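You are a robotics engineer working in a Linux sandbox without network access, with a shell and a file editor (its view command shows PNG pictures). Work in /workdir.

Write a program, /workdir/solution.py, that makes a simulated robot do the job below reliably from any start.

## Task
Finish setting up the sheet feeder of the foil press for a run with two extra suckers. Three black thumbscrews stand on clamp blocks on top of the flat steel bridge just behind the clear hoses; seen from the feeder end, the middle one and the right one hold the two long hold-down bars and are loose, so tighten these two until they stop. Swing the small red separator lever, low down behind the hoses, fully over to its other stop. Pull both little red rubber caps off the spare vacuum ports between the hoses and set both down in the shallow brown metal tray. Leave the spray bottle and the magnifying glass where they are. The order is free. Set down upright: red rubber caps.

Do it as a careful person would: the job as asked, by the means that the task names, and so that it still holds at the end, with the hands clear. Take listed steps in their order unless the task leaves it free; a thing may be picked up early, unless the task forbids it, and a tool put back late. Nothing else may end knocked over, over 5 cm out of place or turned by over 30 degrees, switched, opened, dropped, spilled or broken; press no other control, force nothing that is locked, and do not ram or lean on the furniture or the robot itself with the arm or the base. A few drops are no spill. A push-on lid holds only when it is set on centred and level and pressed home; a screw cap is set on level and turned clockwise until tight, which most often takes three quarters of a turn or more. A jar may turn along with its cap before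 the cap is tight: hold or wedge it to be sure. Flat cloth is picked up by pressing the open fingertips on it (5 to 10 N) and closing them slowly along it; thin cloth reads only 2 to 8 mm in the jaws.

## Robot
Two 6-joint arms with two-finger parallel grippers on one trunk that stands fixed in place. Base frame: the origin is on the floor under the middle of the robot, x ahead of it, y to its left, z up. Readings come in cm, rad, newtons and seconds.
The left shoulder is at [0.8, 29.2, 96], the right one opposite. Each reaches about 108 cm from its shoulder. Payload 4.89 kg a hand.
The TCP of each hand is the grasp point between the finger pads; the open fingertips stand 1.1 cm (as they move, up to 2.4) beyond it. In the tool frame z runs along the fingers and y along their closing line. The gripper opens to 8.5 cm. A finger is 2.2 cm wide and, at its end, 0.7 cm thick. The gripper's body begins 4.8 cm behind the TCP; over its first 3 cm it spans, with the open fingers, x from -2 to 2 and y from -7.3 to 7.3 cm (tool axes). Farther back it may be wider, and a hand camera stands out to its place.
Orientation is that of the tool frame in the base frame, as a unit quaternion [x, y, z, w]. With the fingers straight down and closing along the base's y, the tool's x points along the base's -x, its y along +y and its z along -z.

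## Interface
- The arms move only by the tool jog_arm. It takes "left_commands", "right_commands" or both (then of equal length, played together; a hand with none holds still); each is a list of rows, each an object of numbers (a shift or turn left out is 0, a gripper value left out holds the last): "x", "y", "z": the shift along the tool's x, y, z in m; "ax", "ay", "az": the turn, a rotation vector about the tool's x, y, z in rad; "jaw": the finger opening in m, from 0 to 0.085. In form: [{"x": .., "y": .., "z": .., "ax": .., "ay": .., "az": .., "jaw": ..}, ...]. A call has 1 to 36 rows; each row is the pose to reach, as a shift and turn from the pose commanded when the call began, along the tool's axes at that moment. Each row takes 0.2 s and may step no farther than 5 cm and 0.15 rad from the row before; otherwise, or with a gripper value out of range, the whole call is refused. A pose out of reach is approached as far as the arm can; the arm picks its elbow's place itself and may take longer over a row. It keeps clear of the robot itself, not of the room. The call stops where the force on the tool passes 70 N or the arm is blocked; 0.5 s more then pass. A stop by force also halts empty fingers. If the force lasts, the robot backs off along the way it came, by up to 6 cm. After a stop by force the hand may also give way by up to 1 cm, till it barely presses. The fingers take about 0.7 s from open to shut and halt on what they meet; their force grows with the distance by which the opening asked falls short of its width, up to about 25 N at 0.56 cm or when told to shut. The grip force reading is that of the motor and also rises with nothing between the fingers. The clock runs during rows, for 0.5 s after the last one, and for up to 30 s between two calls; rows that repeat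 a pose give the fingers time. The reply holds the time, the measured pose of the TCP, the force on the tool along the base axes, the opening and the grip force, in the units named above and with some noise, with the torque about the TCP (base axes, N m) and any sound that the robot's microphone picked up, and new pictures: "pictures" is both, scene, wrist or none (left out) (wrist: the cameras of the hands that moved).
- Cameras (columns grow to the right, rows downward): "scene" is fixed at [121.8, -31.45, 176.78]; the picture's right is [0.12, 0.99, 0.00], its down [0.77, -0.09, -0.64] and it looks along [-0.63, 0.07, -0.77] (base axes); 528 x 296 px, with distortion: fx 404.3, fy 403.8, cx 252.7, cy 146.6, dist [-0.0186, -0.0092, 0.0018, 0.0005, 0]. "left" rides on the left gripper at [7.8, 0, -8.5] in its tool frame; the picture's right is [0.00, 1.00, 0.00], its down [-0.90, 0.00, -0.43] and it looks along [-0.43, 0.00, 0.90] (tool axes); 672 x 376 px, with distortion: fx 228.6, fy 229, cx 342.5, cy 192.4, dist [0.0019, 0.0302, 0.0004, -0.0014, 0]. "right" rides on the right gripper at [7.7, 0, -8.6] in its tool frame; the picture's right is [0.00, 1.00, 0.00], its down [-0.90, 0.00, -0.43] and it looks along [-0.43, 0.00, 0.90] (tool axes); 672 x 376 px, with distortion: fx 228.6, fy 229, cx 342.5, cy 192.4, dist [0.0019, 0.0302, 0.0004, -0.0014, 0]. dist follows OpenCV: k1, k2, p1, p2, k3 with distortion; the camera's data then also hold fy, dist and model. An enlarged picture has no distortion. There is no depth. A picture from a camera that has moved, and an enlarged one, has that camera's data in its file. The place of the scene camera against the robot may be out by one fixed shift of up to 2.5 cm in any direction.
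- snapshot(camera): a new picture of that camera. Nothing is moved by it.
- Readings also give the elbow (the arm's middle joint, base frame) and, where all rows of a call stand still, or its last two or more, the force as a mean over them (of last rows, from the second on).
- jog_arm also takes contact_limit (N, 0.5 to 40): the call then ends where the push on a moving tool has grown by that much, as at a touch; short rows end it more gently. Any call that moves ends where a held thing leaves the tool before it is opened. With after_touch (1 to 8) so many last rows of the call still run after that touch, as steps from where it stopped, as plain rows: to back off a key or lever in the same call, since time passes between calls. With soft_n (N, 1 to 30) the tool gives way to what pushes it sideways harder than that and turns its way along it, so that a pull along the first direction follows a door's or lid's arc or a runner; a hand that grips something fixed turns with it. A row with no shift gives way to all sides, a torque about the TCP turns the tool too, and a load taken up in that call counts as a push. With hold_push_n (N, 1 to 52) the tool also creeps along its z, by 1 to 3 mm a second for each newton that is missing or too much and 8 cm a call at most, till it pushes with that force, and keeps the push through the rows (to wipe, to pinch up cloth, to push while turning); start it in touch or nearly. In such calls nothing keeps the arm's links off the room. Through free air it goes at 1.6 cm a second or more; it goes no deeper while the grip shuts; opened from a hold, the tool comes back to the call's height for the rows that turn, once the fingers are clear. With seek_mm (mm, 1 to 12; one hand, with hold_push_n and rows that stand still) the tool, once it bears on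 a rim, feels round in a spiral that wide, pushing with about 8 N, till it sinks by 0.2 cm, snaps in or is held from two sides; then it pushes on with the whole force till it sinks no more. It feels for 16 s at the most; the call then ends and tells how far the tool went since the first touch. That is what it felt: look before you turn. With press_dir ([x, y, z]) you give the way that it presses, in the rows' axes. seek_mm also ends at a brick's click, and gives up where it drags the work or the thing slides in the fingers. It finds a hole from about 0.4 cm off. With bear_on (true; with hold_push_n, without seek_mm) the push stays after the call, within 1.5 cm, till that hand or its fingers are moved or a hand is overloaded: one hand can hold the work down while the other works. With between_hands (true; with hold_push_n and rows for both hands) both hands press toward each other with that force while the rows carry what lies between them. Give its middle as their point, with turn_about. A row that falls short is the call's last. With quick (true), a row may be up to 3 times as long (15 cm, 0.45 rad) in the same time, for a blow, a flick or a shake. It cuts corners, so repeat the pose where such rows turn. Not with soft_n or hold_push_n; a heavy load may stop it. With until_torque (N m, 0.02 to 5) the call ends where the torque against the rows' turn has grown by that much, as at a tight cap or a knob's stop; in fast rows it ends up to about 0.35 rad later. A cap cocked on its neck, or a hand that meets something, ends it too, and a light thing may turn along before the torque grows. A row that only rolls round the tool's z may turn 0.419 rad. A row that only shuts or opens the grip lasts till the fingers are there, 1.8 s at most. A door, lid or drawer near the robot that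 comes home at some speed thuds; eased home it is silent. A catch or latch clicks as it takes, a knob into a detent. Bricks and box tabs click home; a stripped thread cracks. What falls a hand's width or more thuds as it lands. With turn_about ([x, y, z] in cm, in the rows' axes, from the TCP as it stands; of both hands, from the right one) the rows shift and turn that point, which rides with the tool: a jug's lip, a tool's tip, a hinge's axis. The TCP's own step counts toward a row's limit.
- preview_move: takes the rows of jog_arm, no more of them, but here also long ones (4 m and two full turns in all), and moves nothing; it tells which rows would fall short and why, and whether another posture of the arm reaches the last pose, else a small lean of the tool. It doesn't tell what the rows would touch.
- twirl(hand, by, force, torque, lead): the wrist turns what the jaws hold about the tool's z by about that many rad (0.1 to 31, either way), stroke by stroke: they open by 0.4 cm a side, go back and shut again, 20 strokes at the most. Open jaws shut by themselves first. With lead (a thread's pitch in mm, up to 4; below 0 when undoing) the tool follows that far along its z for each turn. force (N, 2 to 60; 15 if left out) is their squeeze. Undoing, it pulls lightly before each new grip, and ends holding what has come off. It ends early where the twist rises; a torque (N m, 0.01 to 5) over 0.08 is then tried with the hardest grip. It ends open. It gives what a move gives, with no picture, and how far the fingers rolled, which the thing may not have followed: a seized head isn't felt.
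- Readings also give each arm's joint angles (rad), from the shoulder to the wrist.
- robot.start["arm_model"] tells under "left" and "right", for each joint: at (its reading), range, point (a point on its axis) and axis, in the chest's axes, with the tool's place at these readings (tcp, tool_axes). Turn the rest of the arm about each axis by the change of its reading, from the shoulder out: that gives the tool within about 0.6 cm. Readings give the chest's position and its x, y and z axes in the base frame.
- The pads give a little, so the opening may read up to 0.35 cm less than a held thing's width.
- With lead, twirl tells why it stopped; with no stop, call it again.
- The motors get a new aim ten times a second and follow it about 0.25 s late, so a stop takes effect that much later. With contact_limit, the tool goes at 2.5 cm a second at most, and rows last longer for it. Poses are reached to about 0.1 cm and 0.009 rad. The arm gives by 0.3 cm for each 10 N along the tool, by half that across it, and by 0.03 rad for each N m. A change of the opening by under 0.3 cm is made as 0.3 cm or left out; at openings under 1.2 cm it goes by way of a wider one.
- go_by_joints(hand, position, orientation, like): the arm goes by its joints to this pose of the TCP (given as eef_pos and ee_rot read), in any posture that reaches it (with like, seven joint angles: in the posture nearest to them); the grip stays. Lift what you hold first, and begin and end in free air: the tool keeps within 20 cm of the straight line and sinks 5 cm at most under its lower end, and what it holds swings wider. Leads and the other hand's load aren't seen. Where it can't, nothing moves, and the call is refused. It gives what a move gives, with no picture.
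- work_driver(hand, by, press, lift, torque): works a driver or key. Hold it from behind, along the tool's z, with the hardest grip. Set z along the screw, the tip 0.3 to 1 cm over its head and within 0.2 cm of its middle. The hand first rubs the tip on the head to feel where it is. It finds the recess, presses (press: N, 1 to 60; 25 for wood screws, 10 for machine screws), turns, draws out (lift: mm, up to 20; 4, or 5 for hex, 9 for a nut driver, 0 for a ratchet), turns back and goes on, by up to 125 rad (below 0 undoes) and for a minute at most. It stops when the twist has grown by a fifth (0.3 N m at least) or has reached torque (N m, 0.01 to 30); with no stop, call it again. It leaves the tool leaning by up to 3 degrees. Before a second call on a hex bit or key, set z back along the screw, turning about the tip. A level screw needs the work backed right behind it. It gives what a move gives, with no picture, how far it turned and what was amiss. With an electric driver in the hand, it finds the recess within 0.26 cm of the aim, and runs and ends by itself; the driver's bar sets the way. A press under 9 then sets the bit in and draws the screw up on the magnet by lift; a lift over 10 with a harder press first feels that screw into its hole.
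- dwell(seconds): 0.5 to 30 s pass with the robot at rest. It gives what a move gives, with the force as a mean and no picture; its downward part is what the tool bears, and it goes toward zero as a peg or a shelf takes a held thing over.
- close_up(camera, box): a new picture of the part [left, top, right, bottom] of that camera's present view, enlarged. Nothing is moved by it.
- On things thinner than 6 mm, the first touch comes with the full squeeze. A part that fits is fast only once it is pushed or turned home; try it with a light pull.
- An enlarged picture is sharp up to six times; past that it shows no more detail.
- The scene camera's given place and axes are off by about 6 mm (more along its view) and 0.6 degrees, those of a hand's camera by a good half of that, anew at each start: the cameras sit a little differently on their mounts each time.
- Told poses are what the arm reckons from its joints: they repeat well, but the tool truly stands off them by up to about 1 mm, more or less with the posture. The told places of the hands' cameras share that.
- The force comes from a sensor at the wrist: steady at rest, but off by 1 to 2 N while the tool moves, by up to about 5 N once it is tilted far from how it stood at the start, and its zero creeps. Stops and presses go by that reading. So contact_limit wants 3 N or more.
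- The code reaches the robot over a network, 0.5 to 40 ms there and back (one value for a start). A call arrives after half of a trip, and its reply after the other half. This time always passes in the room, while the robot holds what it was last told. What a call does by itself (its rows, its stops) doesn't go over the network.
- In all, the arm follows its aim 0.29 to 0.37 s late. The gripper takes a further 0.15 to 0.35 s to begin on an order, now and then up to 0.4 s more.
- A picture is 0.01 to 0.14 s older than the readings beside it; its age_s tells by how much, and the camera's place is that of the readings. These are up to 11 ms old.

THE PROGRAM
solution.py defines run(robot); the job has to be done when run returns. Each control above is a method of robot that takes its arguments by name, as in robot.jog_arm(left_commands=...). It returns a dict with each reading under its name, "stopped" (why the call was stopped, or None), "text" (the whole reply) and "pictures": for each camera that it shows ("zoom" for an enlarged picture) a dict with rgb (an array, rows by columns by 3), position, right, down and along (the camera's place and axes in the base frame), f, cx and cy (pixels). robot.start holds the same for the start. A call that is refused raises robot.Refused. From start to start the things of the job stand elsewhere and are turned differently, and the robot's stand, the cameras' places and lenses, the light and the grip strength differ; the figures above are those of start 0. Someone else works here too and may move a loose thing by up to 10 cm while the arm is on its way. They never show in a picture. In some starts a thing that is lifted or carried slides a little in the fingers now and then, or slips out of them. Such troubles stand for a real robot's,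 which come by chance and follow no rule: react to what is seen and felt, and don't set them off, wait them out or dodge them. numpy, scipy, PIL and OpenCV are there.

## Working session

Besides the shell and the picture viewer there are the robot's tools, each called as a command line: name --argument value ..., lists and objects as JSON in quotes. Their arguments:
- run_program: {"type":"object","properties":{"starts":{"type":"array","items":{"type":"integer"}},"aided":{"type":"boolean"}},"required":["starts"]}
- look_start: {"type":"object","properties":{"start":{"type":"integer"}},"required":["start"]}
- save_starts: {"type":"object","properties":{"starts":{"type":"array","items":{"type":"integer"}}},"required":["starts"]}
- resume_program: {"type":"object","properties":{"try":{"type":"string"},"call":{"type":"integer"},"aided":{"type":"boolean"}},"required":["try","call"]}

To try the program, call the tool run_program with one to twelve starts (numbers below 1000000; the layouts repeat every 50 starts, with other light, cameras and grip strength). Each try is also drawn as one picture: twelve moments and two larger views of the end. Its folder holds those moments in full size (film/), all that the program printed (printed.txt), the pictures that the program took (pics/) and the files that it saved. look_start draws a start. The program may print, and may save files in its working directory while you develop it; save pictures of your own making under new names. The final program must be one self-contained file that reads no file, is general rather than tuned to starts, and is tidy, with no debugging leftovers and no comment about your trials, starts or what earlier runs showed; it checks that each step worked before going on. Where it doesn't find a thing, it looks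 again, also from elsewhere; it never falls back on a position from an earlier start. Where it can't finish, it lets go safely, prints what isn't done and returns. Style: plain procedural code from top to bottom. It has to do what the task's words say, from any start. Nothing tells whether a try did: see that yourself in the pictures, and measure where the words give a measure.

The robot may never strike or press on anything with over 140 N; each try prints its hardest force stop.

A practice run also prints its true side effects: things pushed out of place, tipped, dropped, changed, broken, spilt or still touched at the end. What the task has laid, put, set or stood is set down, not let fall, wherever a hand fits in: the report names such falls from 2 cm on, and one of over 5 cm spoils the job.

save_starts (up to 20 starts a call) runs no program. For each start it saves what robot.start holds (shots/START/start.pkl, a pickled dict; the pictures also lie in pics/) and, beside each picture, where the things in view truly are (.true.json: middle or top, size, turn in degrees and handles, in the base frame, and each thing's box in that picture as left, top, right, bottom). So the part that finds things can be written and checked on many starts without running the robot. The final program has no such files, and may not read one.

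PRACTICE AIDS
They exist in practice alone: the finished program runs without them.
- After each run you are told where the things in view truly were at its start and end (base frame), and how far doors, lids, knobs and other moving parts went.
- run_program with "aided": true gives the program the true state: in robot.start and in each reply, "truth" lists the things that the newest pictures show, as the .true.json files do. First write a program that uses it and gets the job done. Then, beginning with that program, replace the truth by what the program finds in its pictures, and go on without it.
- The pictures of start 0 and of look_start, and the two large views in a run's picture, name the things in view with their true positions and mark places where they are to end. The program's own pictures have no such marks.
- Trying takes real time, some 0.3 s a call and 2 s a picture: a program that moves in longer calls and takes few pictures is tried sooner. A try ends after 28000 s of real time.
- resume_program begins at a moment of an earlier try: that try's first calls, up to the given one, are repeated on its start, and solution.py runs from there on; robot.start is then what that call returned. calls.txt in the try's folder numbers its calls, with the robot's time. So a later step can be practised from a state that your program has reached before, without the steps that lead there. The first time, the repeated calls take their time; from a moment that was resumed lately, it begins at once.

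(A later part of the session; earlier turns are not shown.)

run_program --starts '[4219,5002,5057,5114,5166,5222,5275,5329,5383,5438,5460,5513]'

```text
start 4219: the program ran to its end; ended at 233 s after 133 calls; force stops 0; side effects: none; picture: runs/034_start4219/film.png
truly, at the start (base frame, cm): near left bar thumbscrew middle [89.6, 6.0, 96.8], turned to 60.0 degrees (shut 0.0, open 120.0); red separator lever middle [81.0, -5.5, 92.6], turned to 0.0 degrees (shut 0.0, open 40.0); near right bar thumbscrew middle [89.6, -4.5, 96.9], turned to 60.0 degrees (shut 0.0, open 120.0); right red port cap middle [74.0, 0.2, 98.2], turned -91.0 degrees; shallow parts tray top [59.0, -26.0, 99.4], turned -90.0 degrees; left red port cap middle [74.0, 7.4, 98.2], turned -91.0 degrees; spray bottle middle [44.3, -33.3, 101.5], turned -171.0 degrees; magnifying glass middle [41.9, -57.6, 88.9], turned 91.0 degrees; spray bottle trigger middle [48.0, -32.7, 110.5], turned to -0.0 degrees (shut 0.0, open 20.0); shallow parts tray middle [59.0, -26.0, 99.7], turned -90.0 degrees; left sucker hose middle [75.7, 12.6, 101.2]; right sucker hose middle [75.6, -7.9, 101.6]; main vacuum hose middle [78.9, -19.5, 101.3]; middle sucker hose middle [75.7, 2.7, 102.2]; grey sensor cable middle [81.5, 19.8, 99.1]; blue suction knob middle [87.3, 32.0, 107.2], turned to 0.0 degrees (shut -120.0, open 120.0)
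truly, at the end (base frame, cm): near left bar thumbscrew middle [89.6, 6.0, 96.8], turned to -0.0 degrees (shut 0.0, open 120.0); red separator lever middle [81.9, -5.5, 92.2], turned to 40.0 degrees (shut 0.0, open 40.0); near right bar thumbscrew middle [89.6, -4.5, 96.9], turned to 0.1 degrees (shut 0.0, open 120.0); right red port cap middle [60.8, -27.0, 100.2], turned -179.0 degrees; shallow parts tray top [59.0, -26.0, 99.4], turned -90.0 degrees; left red port cap middle [58.3, -24.0, 100.3], turned 156.0 degrees; spray bottle middle [44.3, -33.3, 101.5], turned -171.0 degrees; magnifying glass middle [41.9, -57.6, 88.9], turned 91.0 degrees; spray bottle trigger middle [48.0, -32.7, 110.5], turned to -0.0 degrees (shut 0.0, open 20.0); shallow parts tray middle [59.0, -26.0, 99.7], turned -90.0 degrees; main vacuum hose middle [78.9, -19.5, 101.3]; right sucker hose middle [75.6, -7.9, 101.6]; middle sucker hose middle [75.7, 2.7, 102.2]; air blast knob middle [80.0, -32.9, 94.2], turned to 0.0 degrees (shut -120.0, open 120.0); sheet gap knob middle [89.0, -21.2, 97.3], turned to 0.0 degrees (shut 0.0, open 180.0); left sucker hose middle [75.7, 12.6, 101.2]
truly, parts that move: near left bar thumbscrew turns from 0 (shut) to 120 (open) degrees: 60 at the start, -0 to 60.3 on the way, -0 at the end; red separator lever turns from 0 (shut) to 40 (open) degrees: 0 at the start, 0 to 40 on the way, 40 at the end; near right bar thumbscrew turns from 0 (shut) to 120 (open) degrees: 60 at the start, -0 to 60 on the way, 0.1 at the end; spray bottle trigger turns from 0 (shut) to 20 (open) degrees: -0 at the start, -0 to -0 on the way, -0 at the end; blue suction knob turns from -120 (shut) to 120 (open) degrees: 0 at the start, 0 to 0 on the way, 0 at the end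; sucker carriage slides from 0 (shut) to 50 (open) mm: -0 at the start, -0 to -0 on the way, -0 at the end; sucker bar slides from 0 (shut) to 8 (open) mm: -0.2 at the start, -0.2 to -0.2 on the way, -0.2 at the end; pile table slides from 0 (shut) to -100 (open) mm: -0 at the start, -0 to -0 on the way, -0 at the end
All done.

start 5002: the program ran to its end; ended at 241 s after 136 calls; force stops 0; side effects: none; picture: runs/034_start5002/film.png
truly, at the start (base frame, cm): near left bar thumbscrew middle [55.6, 71.1, 96.8], turned to 60.0 degrees (shut 0.0, open 120.0); red separator lever middle [57.6, 56.9, 92.6], turned to 0.0 degrees (shut 0.0, open 40.0); near right bar thumbscrew middle [63.0, 63.7, 96.9], turned to 60.0 degrees (shut 0.0, open 120.0); right red port cap middle [48.6, 56.1, 98.2], turned -46.0 degrees; shallow parts tray top [56.6, 26.9, 99.4], turned -45.0 degrees; left red port cap middle [43.6, 61.1, 98.2], turned -46.0 degrees; spray bottle middle [58.3, 9.6, 101.5], turned 123.0 degrees; magnifying glass middle [67.9, -5.7, 88.9], turned -40.0 degrees; spray bottle trigger middle [60.3, 6.6, 110.5], turned to -0.0 degrees (shut 0.0, open 20.0); blue suction knob middle [35.5, 87.9, 107.2], turned to 0.0 degrees (shut -120.0, open 120.0); shallow parts tray middle [56.6, 26.9, 99.7], turned -45.0 degrees; grey sensor cable middle [40.1, 75.2, 99.1]; left sucker hose middle [41.1, 66.0, 101.2]; spare clamp thumbscrew middle [47.0, 79.8, 96.9], turned to 0.0 degrees (shut 0.0, open 120.0); ruler middle [72.8, 23.3, 88.1], turned 44.0 degrees; spare bridge clamp middle [47.6, 79.7, 94.2], slid to 0.0 (shut 0.0, open 2.0)
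truly, at the end (base frame, cm): near left bar thumbscrew middle [55.6, 71.1, 96.8], turned to -0.0 degrees (shut 0.0, open 120.0); red separator lever middle [58.3, 57.6, 92.2], turned to 40.0 degrees (shut 0.0, open 40.0); near right bar thumbscrew middle [63.0, 63.7, 96.9], turned to -0.0 degrees (shut 0.0, open 120.0); right red port cap middle [58.5, 27.5, 100.2], turned -134.0 degrees; shallow parts tray top [56.6, 26.9, 99.4], turned -45.0 degrees; left red port cap middle [54.7, 28.1, 100.3], turned -154.0 degrees; spray bottle middle [58.3, 9.6, 101.5], turned 123.0 degrees; magnifying glass middle [67.9, -5.7, 88.9], turned -40.0 degrees; shallow parts tray middle [56.6, 26.9, 99.7], turned -45.0 degrees; main vacuum hose middle [66.0, 45.6, 101.3]; right sucker hose middle [55.5, 51.4, 101.6]; spray bottle trigger middle [60.3, 6.6, 110.5], turned to -0.0 degrees (shut 0.0, open 20.0); middle sucker hose middle [48.0, 59.0, 102.2]; air blast knob middle [76.3, 36.9, 94.2], turned to 0.0 degrees (shut -120.0, open 120.0); sheet gap knob middle [74.4, 51.5, 97.3], turned to 0.0 degrees (shut 0.0, open 180.0); left sucker hose middle [41.1, 66.0, 101.2]
truly, parts that move: near left bar thumbscrew turns from 0 (shut) to 120 (open) degrees: 60 at the start, -0 to 60 on the way, -0 at the end; red separator lever turns from 0 (shut) to 40 (open) degrees: 0 at the start, 0 to 40 on the way, 40 at the end; near right bar thumbscrew turns from 0 (shut) to 120 (open) degrees: 60 at the start, -0 to 60.1 on the way, -0 at the end; spray bottle trigger turns from 0 (shut) to 20 (open) degrees: -0 at the start, -0 to -0 on the way, -0 at the end; blue suction knob turns from -120 (shut) to 120 (open) degrees: 0 at the start, 0 to 0 on the way, 0 at the end; spare clamp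 thumbscrew turns from 0 (shut) to 120 (open) degrees: 0 at the start, 0 to 0 on the way, 0 at the end; spare bridge clamp slides from 0 (shut) to 20 (open) mm: 0 at the start, 0 to 0 on the way, 0 at the end; sucker carriage slides from 0 (shut) to 50 (open) mm: -0 at the start, -0 to -0 on the way, -0 at the end
All done.

start 5057: the program ran to its end; ended at 240 s after 136 calls; force stops 0; side effects: none; picture: runs/034_start5057/film.png
truly, at the start (base frame, cm): near left bar thumbscrew middle [55.6, 71.1, 96.8], turned to 60.0 degrees (shut 0.0, open 120.0); red separator lever middle [57.6, 56.9, 92.6], turned to 0.0 degrees (shut 0.0, open 40.0); near right bar thumbscrew middle [63.0, 63.7, 96.9], turned to 60.0 degrees (shut 0.0, open 120.0); right red port cap middle [48.6, 56.1, 98.2], turned -46.0 degrees; shallow parts tray top [56.6, 26.9, 99.4], turned -45.0 degrees; left red port cap middle [43.6, 61.1, 98.2], turned -46.0 degrees; spray bottle middle [50.6, 10.5, 101.5], turned 30.0 degrees; magnifying glass middle [67.9, -5.7, 88.9], turned -40.0 degrees; spray bottle trigger middle [47.4, 8.7, 110.5], turned to -0.0 degrees (shut 0.0, open 20.0); middle sucker hose middle [48.0, 59.0, 102.2]; left sucker hose middle [41.1, 66.0, 101.2]; right sucker hose middle [55.5, 51.4, 101.6]; grey sensor cable middle [40.1, 75.2, 99.1]; shallow parts tray middle [56.6, 26.9, 99.7], turned -45.0 degrees; sucker carriage middle [48.5, 57.9, 90.2], slid to -0.0 (shut 0.0, open 5.0); sucker bar middle [49.2, 56.6, 89.8], slid to -0.02 (shut 0.0, open 0.8)
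truly, at the end (base frame, cm): near left bar thumbscrew middle [55.6, 71.1, 96.8], turned to -0.0 degrees (shut 0.0, open 120.0); red separator lever middle [58.3, 57.6, 92.2], turned to 40.0 degrees (shut 0.0, open 40.0); near right bar thumbscrew middle [63.0, 63.7, 96.9], turned to -0.0 degrees (shut 0.0, open 120.0); right red port cap middle [58.6, 27.1, 100.2], turned -135.0 degrees; shallow parts tray top [56.6, 26.9, 99.4], turned -45.0 degrees; left red port cap middle [54.8, 27.3, 100.2], turned -148.0 degrees; spray bottle middle [50.6, 10.5, 101.5], turned 30.0 degrees; magnifying glass middle [67.9, -5.7, 88.9], turned -40.0 degrees; shallow parts tray middle [56.6, 26.9, 99.7], turned -45.0 degrees; spray bottle trigger middle [47.4, 8.7, 110.5], turned to -0.0 degrees (shut 0.0, open 20.0); main vacuum hose middle [66.0, 45.6, 101.3]; right sucker hose middle [55.5, 51.4, 101.6]; middle sucker hose middle [48.0, 59.0, 102.2]; air blast knob middle [76.3, 36.9, 94.2], turned to 0.0 degrees (shut -120.0, open 120.0); sheet gap knob middle [74.4, 51.5, 97.3], turned to 0.0 degrees (shut 0.0, open 180.0); left sucker hose middle [41.1, 66.0, 101.2]
truly, parts that move: near left bar thumbscrew turns from 0 (shut) to 120 (open) degrees: 60 at the start, -0 to 60 on the way, -0 at the end; red separator lever turns from 0 (shut) to 40 (open) degrees: 0 at the start, 0 to 40 on the way, 40 at the end; near right bar thumbscrew turns from 0 (shut) to 120 (open) degrees: 60 at the start, -0 to 60.1 on the way, -0 at the end; spray bottle trigger turns from 0 (shut) to 20 (open) degrees: -0 at the start, -0 to -0 on the way, -0 at the end; sucker carriage slides from 0 (shut) to 50 (open) mm: -0 at the start, -0 to -0 on the way, -0 at the end; sucker bar slides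 from 0 (shut) to 8 (open) mm: -0.2 at the start, -0.2 to -0.2 on the way, -0.2 at the end; blue suction knob turns from -120 (shut) to 120 (open) degrees: 0 at the start, 0 to 0 on the way, 0 at the end; middle strap thumbscrew turns from 0 (shut) to 120 (open) degrees: 0 at the start, 0 to 0 on the way, 0 at the end
All done.

start 5114: the program ran to its end; ended at 226 s after 133 calls; force stops 0; side effects: none; picture: runs/034_start5114/film.png
truly, at the start (base frame, cm): near left bar thumbscrew middle [55.6, 71.1, 96.8], turned to 60.0 degrees (shut 0.0, open 120.0); red separator lever middle [57.6, 56.9, 92.6], turned to 0.0 degrees (shut 0.0, open 40.0); near right bar thumbscrew middle [63.0, 63.7, 96.9], turned to 60.0 degrees (shut 0.0, open 120.0); right red port cap middle [48.6, 56.1, 98.2], turned -46.0 degrees; shallow parts tray top [56.6, 26.9, 99.4], turned -45.0 degrees; left red port cap middle [43.6, 61.1, 98.2], turned -46.0 degrees; spray bottle middle [59.2, 5.5, 101.5], turned 143.0 degrees; magnifying glass middle [76.9, -15.5, 88.9], turned 131.0 degrees; blue suction knob middle [35.5, 88.0, 107.2], turned to 0.0 degrees (shut -120.0, open 120.0); spray bottle trigger middle [62.1, 3.3, 110.5], turned to -0.0 degrees (shut 0.0, open 20.0); grey sensor cable middle [40.0, 75.2, 99.1]; left sucker hose middle [41.1, 66.0, 101.2]; shallow parts tray middle [56.6, 26.9, 99.7], turned -45.0 degrees; spare clamp thumbscrew middle [46.9, 79.8, 96.9], turned to 0.0 degrees (shut 0.0, open 120.0); spare bridge clamp middle [47.5, 79.7, 94.2], slid to 0.0 (shut 0.0, open 2.0); middle sucker hose middle [48.0, 59.0, 102.2]
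truly, at the end (base frame, cm): near left bar thumbscrew middle [55.6, 71.1, 96.8], turned to -0.0 degrees (shut 0.0, open 120.0); red separator lever middle [58.3, 57.6, 92.2], turned to 40.0 degrees (shut 0.0, open 40.0); near right bar thumbscrew middle [63.0, 63.7, 96.9], turned to -0.0 degrees (shut 0.0, open 120.0); right red port cap middle [58.5, 27.1, 100.2], turned -135.0 degrees; shallow parts tray top [56.6, 26.9, 99.4], turned -45.0 degrees; left red port cap middle [54.6, 27.5, 100.3], turned -149.0 degrees; spray bottle middle [59.2, 5.5, 101.5], turned 143.0 degrees; magnifying glass middle [76.9, -15.5, 88.9], turned 131.0 degrees; shallow parts tray middle [56.6, 26.9, 99.7], turned -45.0 degrees; main vacuum hose middle [66.0, 45.6, 101.3]; right sucker hose middle [55.4, 51.4, 101.6]; spray bottle trigger middle [62.1, 3.3, 110.5], turned to -0.0 degrees (shut 0.0, open 20.0); middle sucker hose middle [48.0, 59.0, 102.2]; air blast knob middle [76.2, 36.9, 94.2], turned to 0.0 degrees (shut -120.0, open 120.0); sheet gap knob middle [74.4, 51.5, 97.3], turned to 0.0 degrees (shut 0.0, open 180.0); left sucker hose middle [41.1, 66.0, 101.2]
truly, parts that move: near left bar thumbscrew turns from 0 (shut) to 120 (open) degrees: 60 at the start, -0 to 60 on the way, -0 at the end; red separator lever turns from 0 (shut) to 40 (open) degrees: 0 at the start, 0 to 40 on the way, 40 at the end; near right bar thumbscrew turns from 0 (shut) to 120 (open) degrees: 60 at the start, -0 to 60 on the way, -0 at the end; blue suction knob turns from -120 (shut) to 120 (open) degrees: 0 at the start, 0 to 0 on the way, 0 at the end; spray bottle trigger turns from 0 (shut) to 20 (open) degrees: -0 at the start, -0 to -0 on the way, -0 at the end; spare clamp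 thumbscrew turns from 0 (shut) to 120 (open) degrees: 0 at the start, 0 to 0 on the way, 0 at the end; spare bridge clamp slides from 0 (shut) to 20 (open) mm: 0 at the start, 0 to 0 on the way, 0 at the end; sucker carriage slides from 0 (shut) to 50 (open) mm: -0 at the start, -0 to -0 on the way, -0 at the end
All done.

start 5166: the program ran to its end; ended at 222 s after 133 calls; force stops 0; side effects: none; picture: runs/034_start5166/film.png
truly, at the start (base frame, cm): near left bar thumbscrew middle [55.6, 71.1, 96.8], turned to 60.0 degrees (shut 0.0, open 120.0); red separator lever middle [57.6, 56.9, 92.6], turned to 0.0 degrees (shut 0.0, open 40.0); near right bar thumbscrew middle [63.0, 63.7, 96.9], turned to 60.0 degrees (shut 0.0, open 120.0); right red port cap middle [48.6, 56.1, 98.2], turned -46.0 degrees; shallow parts tray top [56.6, 26.9, 99.4], turned -45.0 degrees; left red port cap middle [43.6, 61.1, 98.2], turned -46.0 degrees; spray bottle middle [53.0, 11.7, 101.5], turned -74.0 degrees; magnifying glass middle [67.9, -5.7, 88.9], turned -40.0 degrees; spray bottle trigger middle [51.9, 15.2, 110.5], turned to -0.0 degrees (shut 0.0, open 20.0); middle sucker hose middle [48.0, 59.0, 102.2]; left sucker hose middle [41.1, 66.0, 101.2]; right sucker hose middle [55.5, 51.4, 101.6]; shallow parts tray middle [56.6, 26.9, 99.7], turned -45.0 degrees; grey sensor cable middle [40.1, 75.2, 99.1]; main vacuum hose middle [66.0, 45.6, 101.3]; sucker carriage middle [48.5, 57.9, 90.2], slid to -0.0 (shut 0.0, open 5.0)
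truly, at the end (base frame, cm): near left bar thumbscrew middle [55.6, 71.1, 96.8], turned to -0.0 degrees (shut 0.0, open 120.0); red separator lever middle [58.3, 57.6, 92.2], turned to 40.0 degrees (shut 0.0, open 40.0); near right bar thumbscrew middle [63.0, 63.7, 96.9], turned to 0.1 degrees (shut 0.0, open 120.0); right red port cap middle [58.2, 27.1, 100.2], turned -135.0 degrees; shallow parts tray top [56.6, 26.9, 99.4], turned -45.0 degrees; left red port cap middle [54.3, 27.4, 100.3], turned -148.0 degrees; spray bottle middle [53.0, 11.7, 101.5], turned -74.0 degrees; magnifying glass middle [67.9, -5.7, 88.9], turned -40.0 degrees; spray bottle trigger middle [51.9, 15.2, 110.5], turned to -0.0 degrees (shut 0.0, open 20.0); shallow parts tray middle [56.6, 26.9, 99.7], turned -45.0 degrees; main vacuum hose middle [66.0, 45.6, 101.3]; right sucker hose middle [55.5, 51.4, 101.6]; middle sucker hose middle [48.0, 59.0, 102.2]; air blast knob middle [76.3, 36.9, 94.2], turned to 0.0 degrees (shut -120.0, open 120.0); sheet gap knob middle [74.4, 51.5, 97.3], turned to 0.0 degrees (shut 0.0, open 180.0); left sucker hose middle [41.1, 66.0, 101.2]
truly, parts that move: near left bar thumbscrew turns from 0 (shut) to 120 (open) degrees: 60 at the start, -0 to 60 on the way, -0 at the end; red separator lever turns from 0 (shut) to 40 (open) degrees: 0 at the start, 0 to 40 on the way, 40 at the end; near right bar thumbscrew turns from 0 (shut) to 120 (open) degrees: 60 at the start, -0 to 60 on the way, 0.1 at the end; spray bottle trigger turns from 0 (shut) to 20 (open) degrees: -0 at the start, -0 to -0 on the way, -0 at the end; sucker carriage slides from 0 (shut) to 50 (open) mm: -0 at the start, -0 to -0 on the way, -0 at the end; sucker bar slides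 from 0 (shut) to 8 (open) mm: -0.2 at the start, -0.2 to -0.2 on the way, -0.2 at the end; pile table slides from 0 (shut) to -100 (open) mm: -0 at the start, -0 to -0 on the way, -0 at the end; middle strap thumbscrew turns from 0 (shut) to 120 (open) degrees: 0 at the start, 0 to 0 on the way, 0 at the end
All done.

start 5222: the program ran to its end; ended at 231 s after 133 calls; force stops 0; side effects: none; picture: runs/034_start5222/film.png
truly, at the start (base frame, cm): near left bar thumbscrew middle [55.6, 71.1, 96.8], turned to 60.0 degrees (shut 0.0, open 120.0); red separator lever middle [57.6, 56.9, 92.6], turned to 0.0 degrees (shut 0.0, open 40.0); near right bar thumbscrew middle [63.0, 63.7, 96.9], turned to 60.0 degrees (shut 0.0, open 120.0); right red port cap middle [48.6, 56.1, 98.2], turned -46.0 degrees; shallow parts tray top [56.6, 26.9, 99.4], turned -45.0 degrees; spray bottle middle [55.3, 7.1, 101.5], turned -117.0 degrees; magnifying glass middle [67.2, -3.0, 88.9], turned -41.0 degrees; spray bottle trigger middle [57.0, 10.4, 110.5], turned to -0.0 degrees (shut 0.0, open 20.0); middle sucker hose middle [48.0, 59.0, 102.2]; shallow parts tray middle [56.6, 26.9, 99.7], turned -45.0 degrees; right sucker hose middle [55.4, 51.4, 101.6]; left sucker hose middle [41.1, 66.0, 101.2]; sucker carriage middle [48.5, 57.9, 90.2], slid to -0.0 (shut 0.0, open 5.0); sucker bar middle [49.2, 56.6, 89.8], slid to -0.02 (shut 0.0, open 0.8); blank cream card middle [44.8, 53.3, 87.0], its own corners [[26.9, 56.4, 87.0], [47.9, 35.4, 87.0], [62.7, 50.3, 87.0], [41.7, 71.3, 87.0]], 100% lying open; blank cream card middle [44.8, 53.4, 87.0], its own corners [[26.9, 56.5, 87.0], [47.9, 35.5, 87.0], [62.7, 50.3, 87.0], [41.7, 71.3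, 87.0]], 100% lying open
truly, at the end (base frame, cm): near left bar thumbscrew middle [55.6, 71.1, 96.8], turned to -0.0 degrees (shut 0.0, open 120.0); red separator lever middle [58.3, 57.6, 92.2], turned to 40.0 degrees (shut 0.0, open 40.0); near right bar thumbscrew middle [63.0, 63.7, 96.9], turned to -0.0 degrees (shut 0.0, open 120.0); right red port cap middle [58.7, 27.2, 100.2], turned -134.0 degrees; shallow parts tray top [56.6, 26.9, 99.4], turned -45.0 degrees; left red port cap middle [54.8, 27.5, 100.2], turned -142.0 degrees; spray bottle middle [55.3, 7.1, 101.5], turned -117.0 degrees; magnifying glass middle [67.2, -3.0, 88.9], turned -41.0 degrees; shallow parts tray middle [56.6, 26.9, 99.7], turned -45.0 degrees; spray bottle trigger middle [57.0, 10.4, 110.5], turned to -0.0 degrees (shut 0.0, open 20.0); main vacuum hose middle [66.0, 45.6, 101.3]; right sucker hose middle [55.4, 51.4, 101.6]; middle sucker hose middle [48.0, 59.0, 102.2]; air blast knob middle [76.2, 36.9, 94.2], turned to 0.0 degrees (shut -120.0, open 120.0); sheet gap knob middle [74.4, 51.5, 97.3], turned to 0.0 degrees (shut 0.0, open 180.0); left sucker hose middle [41.1, 66.0, 101.2]
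truly, parts that move: near left bar thumbscrew turns from 0 (shut) to 120 (open) degrees: 60 at the start, -0 to 60 on the way, -0 at the end; red separator lever turns from 0 (shut) to 40 (open) degrees: 0 at the start, 0 to 40 on the way, 40 at the end; near right bar thumbscrew turns from 0 (shut) to 120 (open) degrees: 60 at the start, -0 to 60 on the way, -0 at the end; spray bottle trigger turns from 0 (shut) to 20 (open) degrees: -0 at the start, -0 to -0 on the way, -0 at the end; sucker carriage slides from 0 (shut) to 50 (open) mm: -0 at the start, -0 to -0 on the way, -0 at the end; sucker bar slides from 0 (shut) to 8 (open) mm: -0.2 at the start, -0.2 to -0.2 on the way, -0.2 at the end; pile table slides from 0 (shut) to -100 (open) mm: -0 at the start, -0 to -0 on the way, -0 at the end; middle strap thumbscrew turns from 0 (shut) to 120 (open) degrees: 0 at the start, 0 to 0 on the way, 0 at the end
All done.

start 5275: the program ran to its end; ended at 223 s after 136 calls; force stops 0; side effects: none; picture: runs/034_start5275/film.png
truly, at the start (base frame, cm): near left bar thumbscrew middle [59.1, 74.7, 96.8], turned to 60.0 degrees (shut 0.0, open 120.0); red separator lever middle [61.2, 60.5, 92.6], turned to 0.0 degrees (shut 0.0, open 40.0); near right bar thumbscrew middle [66.6, 67.2, 96.9], turned to 60.0 degrees (shut 0.0, open 120.0); right red port cap middle [52.2, 59.6, 98.2], turned -46.0 degrees; shallow parts tray top [60.1, 30.4, 99.4], turned -45.0 degrees; spray bottle middle [58.0, 8.9, 101.5], turned 3.0 degrees; magnifying glass middle [71.4, -2.1, 88.9], turned -40.0 degrees; spray bottle trigger middle [54.4, 8.7, 110.5], turned to -0.0 degrees (shut 0.0, open 20.0); middle sucker hose middle [51.6,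 62.5, 102.2]; right sucker hose middle [59.0, 54.9, 101.6]; left sucker hose middle [44.6, 69.5, 101.2]; main vacuum hose middle [69.6, 49.1, 101.3]; sucker carriage middle [52.1, 61.4, 90.2], slid to -0.0 (shut 0.0, open 5.0); sucker bar middle [52.7, 60.2, 89.8], slid to -0.02 (shut 0.0, open 0.8); grey sensor cable middle [43.6, 78.7, 99.1]; blank cream card middle [48.4, 56.9, 87.0], its own corners [[30.4, 59.9, 87.0], [51.4, 38.9, 87.0], [66.3, 53.8, 87.0], [45.3, 74.8, 87.0]], 100% lying open
truly, at the end (base frame, cm): near left bar thumbscrew middle [59.1, 74.6, 96.8], turned to -0.0 degrees (shut 0.0, open 120.0); red separator lever middle [61.8, 61.1, 92.2], turned to 40.0 degrees (shut 0.0, open 40.0); near right bar thumbscrew middle [66.6, 67.2, 96.9], turned to -0.0 degrees (shut 0.0, open 120.0); right red port cap middle [62.0, 30.4, 100.2], turned -134.0 degrees; shallow parts tray top [60.1, 30.4, 99.4], turned -45.0 degrees; left red port cap middle [58.1, 30.7, 100.2], turned -152.0 degrees; spray bottle middle [58.0, 8.9, 101.5], turned 3.0 degrees; magnifying glass middle [71.4, -2.1, 88.9], turned -40.0 degrees; shallow parts tray middle [60.1, 30.4, 99.7], turned -45.0 degrees; main vacuum hose middle [69.6, 49.1, 101.3]; right sucker hose middle [59.0, 54.9, 101.6]; spray bottle trigger middle [54.4, 8.7, 110.5], turned to -0.0 degrees (shut 0.0, open 20.0); middle sucker hose middle [51.6, 62.5, 102.2]; air blast knob middle [79.8, 40.4, 94.2], turned to 0.0 degrees (shut -120.0, open 120.0); sheet gap knob middle [77.9, 55.0, 97.3], turned to 0.0 degrees (shut 0.0, open 180.0); left sucker hose middle [44.6, 69.5, 101.2]
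truly, parts that move: near left bar thumbscrew turns from 0 (shut) to 120 (open) degrees: 60 at the start, -0 to 60 on the way, -0 at the end; red separator lever turns from 0 (shut) to 40 (open) degrees: 0 at the start, 0 to 40 on the way, 40 at the end; near right bar thumbscrew turns from 0 (shut) to 120 (open) degrees: 60 at the start, -0 to 60 on the way, -0 at the end; spray bottle trigger turns from 0 (shut) to 20 (open) degrees: -0 at the start, -0 to -0 on the way, -0 at the end; sucker carriage slides from 0 (shut) to 50 (open) mm: -0 at the start, -0 to -0 on the way, -0 at the end; sucker bar slides from 0 (shut) to 8 (open) mm: -0.2 at the start, -0.2 to -0.2 on the way, -0.2 at the end; pile table slides from 0 (shut) to -100 (open) mm: -0 at the start, -0 to -0 on the way, -0 at the end; middle strap thumbscrew turns from 0 (shut) to 120 (open) degrees: 0 at the start, 0 to 0 on the way, 0 at the end
All done.

start 5329: the program ran to its end; ended at 229 s after 133 calls; force stops 0; side effects: none; picture: runs/034_start5329/film.png
truly, at the start (base frame, cm): near left bar thumbscrew middle [55.6, 71.1, 96.8], turned to 60.0 degrees (shut 0.0, open 120.0); red separator lever middle [57.6, 56.9, 92.6], turned to 0.0 degrees (shut 0.0, open 40.0); near right bar thumbscrew middle [63.0, 63.7, 96.9], turned to 60.0 degrees (shut 0.0, open 120.0); right red port cap middle [48.6, 56.1, 98.2], turned -46.0 degrees; shallow parts tray top [56.6, 26.9, 99.4], turned -45.0 degrees; left red port cap middle [43.6, 61.1, 98.2], turned -46.0 degrees; spray bottle middle [52.8, 11.6, 101.5], turned -60.0 degrees; magnifying glass middle [63.9, -3.4, 88.9], turned 143.0 degrees; spray bottle trigger middle [51.0, 14.8, 110.5], turned to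 -0.0 degrees (shut 0.0, open 20.0); blue suction knob middle [35.5, 87.9, 107.2], turned to 0.0 degrees (shut -120.0, open 120.0); grey sensor cable middle [40.1, 75.2, 99.1]; left sucker hose middle [41.1, 66.0, 101.2]; shallow parts tray middle [56.6, 26.9, 99.7], turned -45.0 degrees; spare clamp thumbscrew middle [47.0, 79.8, 96.9], turned to 0.0 degrees (shut 0.0, open 120.0); spare bridge clamp middle [47.6, 79.7, 94.2], slid to 0.0 (shut 0.0, open 2.0); middle sucker hose middle [48.0, 59.0, 102.2]
truly, at the end (base frame, cm): near left bar thumbscrew middle [55.6, 71.1, 96.8], turned to -0.0 degrees (shut 0.0, open 120.0); red separator lever middle [58.3, 57.6, 92.2], turned to 40.0 degrees (shut 0.0, open 40.0); near right bar thumbscrew middle [63.0, 63.7, 96.9], turned to -0.0 degrees (shut 0.0, open 120.0); right red port cap middle [58.8, 27.3, 100.2], turned -134.0 degrees; shallow parts tray top [56.6, 26.9, 99.4], turned -45.0 degrees; left red port cap middle [54.8, 27.4, 100.2], turned -152.0 degrees; spray bottle middle [52.8, 11.6, 101.5], turned -60.0 degrees; magnifying glass middle [63.9, -3.4, 88.9], turned 143.0 degrees; spray bottle trigger middle [51.0, 14.8, 110.5], turned to -0.0 degrees (shut 0.0, open 20.0); shallow parts tray middle [56.6, 26.9, 99.7], turned -45.0 degrees; main vacuum hose middle [66.0, 45.6, 101.3]; right sucker hose middle [55.5, 51.4, 101.6]; middle sucker hose middle [48.0, 59.0, 102.2]; air blast knob middle [76.3, 36.9, 94.2], turned to 0.0 degrees (shut -120.0, open 120.0); sheet gap knob middle [74.4, 51.5, 97.3], turned to 0.0 degrees (shut 0.0, open 180.0); left sucker hose middle [41.1, 66.0, 101.2]
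truly, parts that move: near left bar thumbscrew turns from 0 (shut) to 120 (open) degrees: 60 at the start, -0 to 60 on the way, -0 at the end; red separator lever turns from 0 (shut) to 40 (open) degrees: 0 at the start, 0 to 40 on the way, 40 at the end; near right bar thumbscrew turns from 0 (shut) to 120 (open) degrees: 60 at the start, -0 to 60 on the way, -0 at the end; spray bottle trigger turns from 0 (shut) to 20 (open) degrees: -0 at the start, -0 to -0 on the way, -0 at the end; blue suction knob turns from -120 (shut) to 120 (open) degrees: 0 at the start, 0 to 0 on the way, 0 at the end; spare clamp thumbscrew turns from 0 (shut) to 120 (open) degrees: 0 at the start, 0 to 0 on the way, 0 at the end; spare bridge clamp slides from 0 (shut) to 20 (open) mm: 0 at the start, 0 to 0 on the way, 0 at the end; sucker carriage slides from 0 (shut) to 50 (open) mm: -0 at the start, -0 to -0 on the way, -0 at the end
All done.

start 5383: the program ran to its end; ended at 222 s after 136 calls; force stops 0; side effects: none; picture: runs/034_start5383/film.png
truly, at the start (base frame, cm): near left bar thumbscrew middle [55.6, 71.1, 96.8], turned to 60.0 degrees (shut 0.0, open 120.0); red separator lever middle [57.6, 56.9, 92.6], turned to 0.0 degrees (shut 0.0, open 40.0); near right bar thumbscrew middle [63.0, 63.7, 96.9], turned to 60.0 degrees (shut 0.0, open 120.0); right red port cap middle [48.6, 56.1, 98.2], turned -46.0 degrees; shallow parts tray top [56.6, 26.9, 99.4], turned -45.0 degrees; left red port cap middle [43.6, 61.1, 98.2], turned -46.0 degrees; spray bottle middle [56.7, 3.7, 101.5], turned -19.0 degrees; magnifying glass middle [71.5, -10.8, 88.9], turned 145.0 degrees; spray bottle trigger middle [53.2, 4.9, 110.5], turned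 to -0.0 degrees (shut 0.0, open 20.0); blue suction knob middle [35.5, 87.9, 107.2], turned to 0.0 degrees (shut -120.0, open 120.0); grey sensor cable middle [40.1, 75.2, 99.1]; left sucker hose middle [41.1, 66.0, 101.2]; spare clamp thumbscrew middle [47.0, 79.8, 96.9], turned to 0.0 degrees (shut 0.0, open 120.0); spare bridge clamp middle [47.6, 79.7, 94.2], slid to 0.0 (shut 0.0, open 2.0); middle sucker hose middle [48.0, 59.0, 102.2]; shallow parts tray middle [56.6, 26.9, 99.7], turned -45.0 degrees
truly, at the end (base frame, cm): near left bar thumbscrew middle [55.6, 71.1, 96.8], turned to -0.0 degrees (shut 0.0, open 120.0); red separator lever middle [58.3, 57.6, 92.2], turned to 40.0 degrees (shut 0.0, open 40.0); near right bar thumbscrew middle [63.0, 63.7, 96.9], turned to -0.0 degrees (shut 0.0, open 120.0); right red port cap middle [58.6, 27.4, 100.2], turned -134.0 degrees; shallow parts tray top [56.6, 26.9, 99.4], turned -45.0 degrees; left red port cap middle [54.8, 27.3, 100.2], turned -152.0 degrees; spray bottle middle [56.7, 3.7, 101.5], turned -19.0 degrees; magnifying glass middle [71.5, -10.8, 88.9], turned 145.0 degrees; shallow parts tray middle [56.6, 26.9, 99.7], turned -45.0 degrees; main vacuum hose middle [66.0, 45.6, 101.3]; right sucker hose middle [55.5, 51.4, 101.6]; spray bottle trigger middle [53.2, 4.9, 110.5], turned to -0.0 degrees (shut 0.0, open 20.0); middle sucker hose middle [48.0, 59.0, 102.2]; air blast knob middle [76.3, 36.9, 94.2], turned to 0.0 degrees (shut -120.0, open 120.0); sheet gap knob middle [74.4, 51.5, 97.3], turned to 0.0 degrees (shut 0.0, open 180.0); left sucker hose middle [41.1, 66.0, 101.2]
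truly, parts that move: near left bar thumbscrew turns from 0 (shut) to 120 (open) degrees: 60 at the start, -0 to 60 on the way, -0 at the end; red separator lever turns from 0 (shut) to 40 (open) degrees: 0 at the start, 0 to 40 on the way, 40 at the end; near right bar thumbscrew turns from 0 (shut) to 120 (open) degrees: 60 at the start, -0 to 60.4 on the way, -0 at the end; spray bottle trigger turns from 0 (shut) to 20 (open) degrees: -0 at the start, -0 to -0 on the way, -0 at the end; blue suction knob turns from -120 (shut) to 120 (open) degrees: 0 at the start, 0 to 0 on the way, 0 at the end; spare clamp thumbscrew turns from 0 (shut) to 120 (open) degrees: 0 at the start, 0 to 0 on the way, 0 at the end; spare bridge clamp slides from 0 (shut) to 20 (open) mm: 0 at the start, 0 to 0 on the way, 0 at the end; sucker carriage slides from 0 (shut) to 50 (open) mm: -0 at the start, -0 to -0 on the way, -0 at the end
All done.

start 5438: the program ran to its end; ended at 235 s after 136 calls; force stops 0; side effects: none; picture: runs/034_start5438/film.png
truly, at the start (base frame, cm): near left bar thumbscrew middle [62.7, 71.1, 96.8], turned to 60.0 degrees (shut 0.0, open 120.0); red separator lever middle [64.7, 56.9, 92.6], turned to 0.0 degrees (shut 0.0, open 40.0); near right bar thumbscrew middle [70.1, 63.7, 96.9], turned to 60.0 degrees (shut 0.0, open 120.0); right red port cap middle [55.7, 56.1, 98.2], turned -46.0 degrees; shallow parts tray top [63.6, 26.9, 99.4], turned -45.0 degrees; left red port cap middle [50.7, 61.1, 98.2], turned -46.0 degrees; spray bottle middle [60.1, 13.1, 101.5], turned 137.0 degrees; magnifying glass middle [78.6, -10.7, 88.9], turned -65.0 degrees; middle sucker hose middle [55.1, 59.0, 102.2]; left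 sucker hose middle [48.2, 66.0, 101.2]; spray bottle trigger middle [62.7, 10.5, 110.5], turned to -0.0 degrees (shut 0.0, open 20.0); right sucker hose middle [62.5, 51.4, 101.6]; grey sensor cable middle [47.1, 75.2, 99.1]; sucker carriage middle [55.6, 57.9, 90.2], slid to -0.0 (shut 0.0, open 5.0); main vacuum hose middle [73.1, 45.6, 101.3]; sucker bar middle [56.3, 56.6, 89.8], slid to -0.02 (shut 0.0, open 0.8)
truly, at the end (base frame, cm): near left bar thumbscrew middle [62.7, 71.1, 96.8], turned to 0.0 degrees (shut 0.0, open 120.0); red separator lever middle [65.4, 57.6, 92.2], turned to 40.0 degrees (shut 0.0, open 40.0); near right bar thumbscrew middle [70.1, 63.7, 96.9], turned to 0.0 degrees (shut 0.0, open 120.0); right red port cap middle [65.9, 27.2, 100.2], turned -136.0 degrees; shallow parts tray top [63.6, 26.9, 99.4], turned -45.0 degrees; left red port cap middle [62.1, 27.5, 100.2], turned -154.0 degrees; spray bottle middle [60.1, 13.1, 101.5], turned 137.0 degrees; magnifying glass middle [78.6, -10.7, 88.9], turned -65.0 degrees; spray bottle trigger middle [62.7, 10.5, 110.5], turned to -0.0 degrees (shut 0.0, open 20.0); shallow parts tray middle [63.6, 26.9, 99.7], turned -45.0 degrees; main vacuum hose middle [73.1, 45.6, 101.3]; right sucker hose middle [62.5, 51.4, 101.6]; middle sucker hose middle [55.1, 59.0, 102.2]; air blast knob middle [83.3, 36.9, 94.2], turned to 0.0 degrees (shut -120.0, open 120.0); sheet gap knob middle [81.5, 51.5, 97.3], turned to 0.0 degrees (shut 0.0, open 180.0); left sucker hose middle [48.2, 66.0, 101.2]
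truly, parts that move: near left bar thumbscrew turns from 0 (shut) to 120 (open) degrees: 60 at the start, -0 to 60 on the way, 0 at the end; red separator lever turns from 0 (shut) to 40 (open) degrees: 0 at the start, 0 to 40 on the way, 40 at the end; near right bar thumbscrew turns from 0 (shut) to 120 (open) degrees: 60 at the start, -0 to 60.1 on the way, 0 at the end; spray bottle trigger turns from 0 (shut) to 20 (open) degrees: -0 at the start, -0 to -0 on the way, -0 at the end; sucker carriage slides from 0 (shut) to 50 (open) mm: -0 at the start, -0 to -0 on the way, -0 at the end; sucker bar slides from 0 (shut) to 8 (open) mm: -0.2 at the start, -0.2 to -0.2 on the way, -0.2 at the end; middle strap thumbscrew turns from 0 (shut) to 120 (open) degrees: 0 at the start, 0 to 0 on the way, 0 at the end; right strap thumbscrew turns from 0 (shut) to 120 (open) degrees: 0 at the start, 0 to 0 on the way, 0 at the end
All done.

start 5460: the program ran to its end; ended at 224 s after 133 calls; force stops 0; side effects: none; picture: runs/034_start5460/film.png
truly, at the start (base frame, cm): near left bar thumbscrew middle [89.6, 6.0, 96.8], turned to 60.0 degrees (shut 0.0, open 120.0); red separator lever middle [81.0, -5.5, 92.6], turned to 0.0 degrees (shut 0.0, open 40.0); near right bar thumbscrew middle [89.6, -4.5, 96.9], turned to 60.0 degrees (shut 0.0, open 120.0); right red port cap middle [74.0, 0.2, 98.2], turned -91.0 degrees; shallow parts tray top [59.0, -26.0, 99.4], turned -90.0 degrees; spray bottle middle [42.4, -33.8, 101.5], turned -126.0 degrees; magnifying glass middle [44.0, -57.0, 88.9], turned -85.0 degrees; spray bottle trigger middle [44.6, -30.9, 110.5], turned to -0.0 degrees (shut 0.0, open 20.0); shallow parts tray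 middle [59.0, -26.0, 99.7], turned -90.0 degrees; left sucker hose middle [75.7, 12.6, 101.2]; middle sucker hose middle [75.7, 2.7, 102.2]; grey sensor cable middle [81.5, 19.8, 99.1]; right sucker hose middle [75.6, -7.9, 101.6]; main vacuum hose middle [78.9, -19.5, 101.3]; blank cream card middle [69.4, 1.0, 87.0], its own corners [[58.9, 15.9, 87.0], [58.9, -13.8, 87.0], [79.9, -13.8, 87.0], [79.9, 15.9, 87.0]], 100% lying open; blank cream card middle [69.4, 1.0, 87.0], its own corners [[58.9, 15.9, 87.0], [58.9, -13.8, 87.0], [79.9, -13.8, 87.0], [79.9, 15.9, 87.0]], 100% lying open
truly, at the end (base frame, cm): near left bar thumbscrew middle [89.6, 6.0, 96.8], turned to 0.0 degrees (shut 0.0, open 120.0); red separator lever middle [81.9, -5.5, 92.2], turned to 40.0 degrees (shut 0.0, open 40.0); near right bar thumbscrew middle [89.6, -4.5, 96.9], turned to 0.0 degrees (shut 0.0, open 120.0); right red port cap middle [60.5, -27.3, 100.2], turned -179.0 degrees; shallow parts tray top [59.0, -26.0, 99.4], turned -90.0 degrees; left red port cap middle [58.0, -24.3, 100.2], turned 162.0 degrees; spray bottle middle [42.4, -33.8, 101.5], turned -126.0 degrees; magnifying glass middle [44.0, -57.0, 88.9], turned -85.0 degrees; spray bottle trigger middle [44.6, -30.9, 110.5], turned to -0.0 degrees (shut 0.0, open 20.0); shallow parts tray middle [59.0, -26.0, 99.7], turned -90.0 degrees; main vacuum hose middle [78.9, -19.5, 101.3]; right sucker hose middle [75.6, -7.9, 101.6]; middle sucker hose middle [75.7, 2.7, 102.2]; air blast knob middle [80.0, -32.9, 94.2], turned to 0.0 degrees (shut -120.0, open 120.0); sheet gap knob middle [89.0, -21.2, 97.3], turned to 0.0 degrees (shut 0.0, open 180.0); left sucker hose middle [75.7, 12.6, 101.2]
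truly, parts that move: near left bar thumbscrew turns from 0 (shut) to 120 (open) degrees: 60 at the start, -0 to 60 on the way, 0 at the end; red separator lever turns from 0 (shut) to 40 (open) degrees: 0 at the start, 0 to 40 on the way, 40 at the end; near right bar thumbscrew turns from 0 (shut) to 120 (open) degrees: 60 at the start, -0 to 60 on the way, 0 at the end; spray bottle trigger turns from 0 (shut) to 20 (open) degrees: -0 at the start, -0 to -0 on the way, -0 at the end; sucker carriage slides from 0 (shut) to 50 (open) mm: -0 at the start, -0 to -0 on the way, -0 at the end; sucker bar slides from 0 (shut) to 8 (open) mm: -0.2 at the start, -0.2 to -0.2 on the way, -0.2 at the end; pile table slides from 0 (shut) to -100 (open) mm: -0 at the start, -0 to -0 on the way, -0 at the end; middle strap thumbscrew turns from 0 (shut) to 120 (open) degrees: 0 at the start, 0 to 0 on the way, 0 at the end
All done.

start 5513: the program ran to its end; ended at 228 s after 133 calls; force stops 0; side effects: none; picture: runs/034_start5513/film.png
truly, at the start (base frame, cm): near left bar thumbscrew middle [89.6, 6.0, 96.8], turned to 60.0 degrees (shut 0.0, open 120.0); red separator lever middle [81.0, -5.5, 92.6], turned to 0.0 degrees (shut 0.0, open 40.0); near right bar thumbscrew middle [89.6, -4.5, 96.9], turned to 60.0 degrees (shut 0.0, open 120.0); right red port cap middle [74.0, 0.2, 98.2], turned -91.0 degrees; shallow parts tray top [59.0, -26.0, 99.4], turned -90.0 degrees; spray bottle middle [42.8, -33.2, 101.5], turned 60.0 degrees; magnifying glass middle [42.8, -68.9, 88.9], turned -78.0 degrees; spray bottle trigger middle [40.9, -36.4, 110.5], turned to -0.0 degrees (shut 0.0, open 20.0); shallow parts tray middle [59.0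, -26.0, 99.7], turned -90.0 degrees; left sucker hose middle [75.7, 12.6, 101.2]; middle sucker hose middle [75.7, 2.7, 102.2]; right sucker hose middle [75.6, -7.9, 101.6]; grey sensor cable middle [81.5, 19.8, 99.1]; blank cream card middle [69.4, 1.0, 87.0], its own corners [[58.9, 15.9, 87.0], [58.9, -13.8, 87.0], [79.9, -13.8, 87.0], [79.9, 15.9, 87.0]], 100% lying open; sucker carriage middle [75.3, 1.6, 90.2], slid to -0.0 (shut 0.0, open 5.0); pile table middle [70.2, 1.0, 86.0], slid to -0.0 (shut 0.0, open -10.0)
truly, at the end (base frame, cm): near left bar thumbscrew middle [89.6, 6.0, 96.8], turned to 0.0 degrees (shut 0.0, open 120.0); red separator lever middle [81.9, -5.5, 92.2], turned to 40.0 degrees (shut 0.0, open 40.0); near right bar thumbscrew middle [89.6, -4.5, 96.9], turned to 0.0 degrees (shut 0.0, open 120.0); right red port cap middle [60.9, -27.1, 100.2], turned -180.0 degrees; shallow parts tray top [59.0, -26.0, 99.4], turned -90.0 degrees; left red port cap middle [58.4, -24.1, 100.3], turned 164.0 degrees; spray bottle middle [42.8, -33.2, 101.5], turned 60.0 degrees; magnifying glass middle [42.8, -68.9, 88.9], turned -78.0 degrees; shallow parts tray middle [59.0, -26.0, 99.7], turned -90.0 degrees; spray bottle trigger middle [40.9, -36.4, 110.5], turned to -0.0 degrees (shut 0.0, open 20.0); main vacuum hose middle [78.9, -19.5, 101.3]; right sucker hose middle [75.6, -7.9, 101.6]; middle sucker hose middle [75.7, 2.7, 102.2]; air blast knob middle [80.0, -32.9, 94.2], turned to 0.0 degrees (shut -120.0, open 120.0); sheet gap knob middle [89.0, -21.2, 97.3], turned to 0.0 degrees (shut 0.0, open 180.0); left sucker hose middle [75.7, 12.6, 101.2]
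truly, parts that move: near left bar thumbscrew turns from 0 (shut) to 120 (open) degrees: 60 at the start, -0 to 60.3 on the way, 0 at the end; red separator lever turns from 0 (shut) to 40 (open) degrees: 0 at the start, 0 to 40 on the way, 40 at the end; near right bar thumbscrew turns from 0 (shut) to 120 (open) degrees: 60 at the start, -0 to 60.9 on the way, 0 at the end; spray bottle trigger turns from 0 (shut) to 20 (open) degrees: -0 at the start, -0 to -0 on the way, -0 at the end; sucker carriage slides from 0 (shut) to 50 (open) mm: -0 at the start, -0 to -0 on the way, -0 at the end; pile table slides from 0 (shut) to -100 (open) mm: -0 at the start, -0 to -0 on the way, -0 at the end; sucker bar slides from 0 (shut) to 8 (open) mm: -0.2 at the start, -0.2 to -0.2 on the way, -0.2 at the end; middle strap thumbscrew turns from 0 (shut) to 120 (open) degrees: 0 at the start, 0 to 0 on the way, 0 at the end
All done.
```

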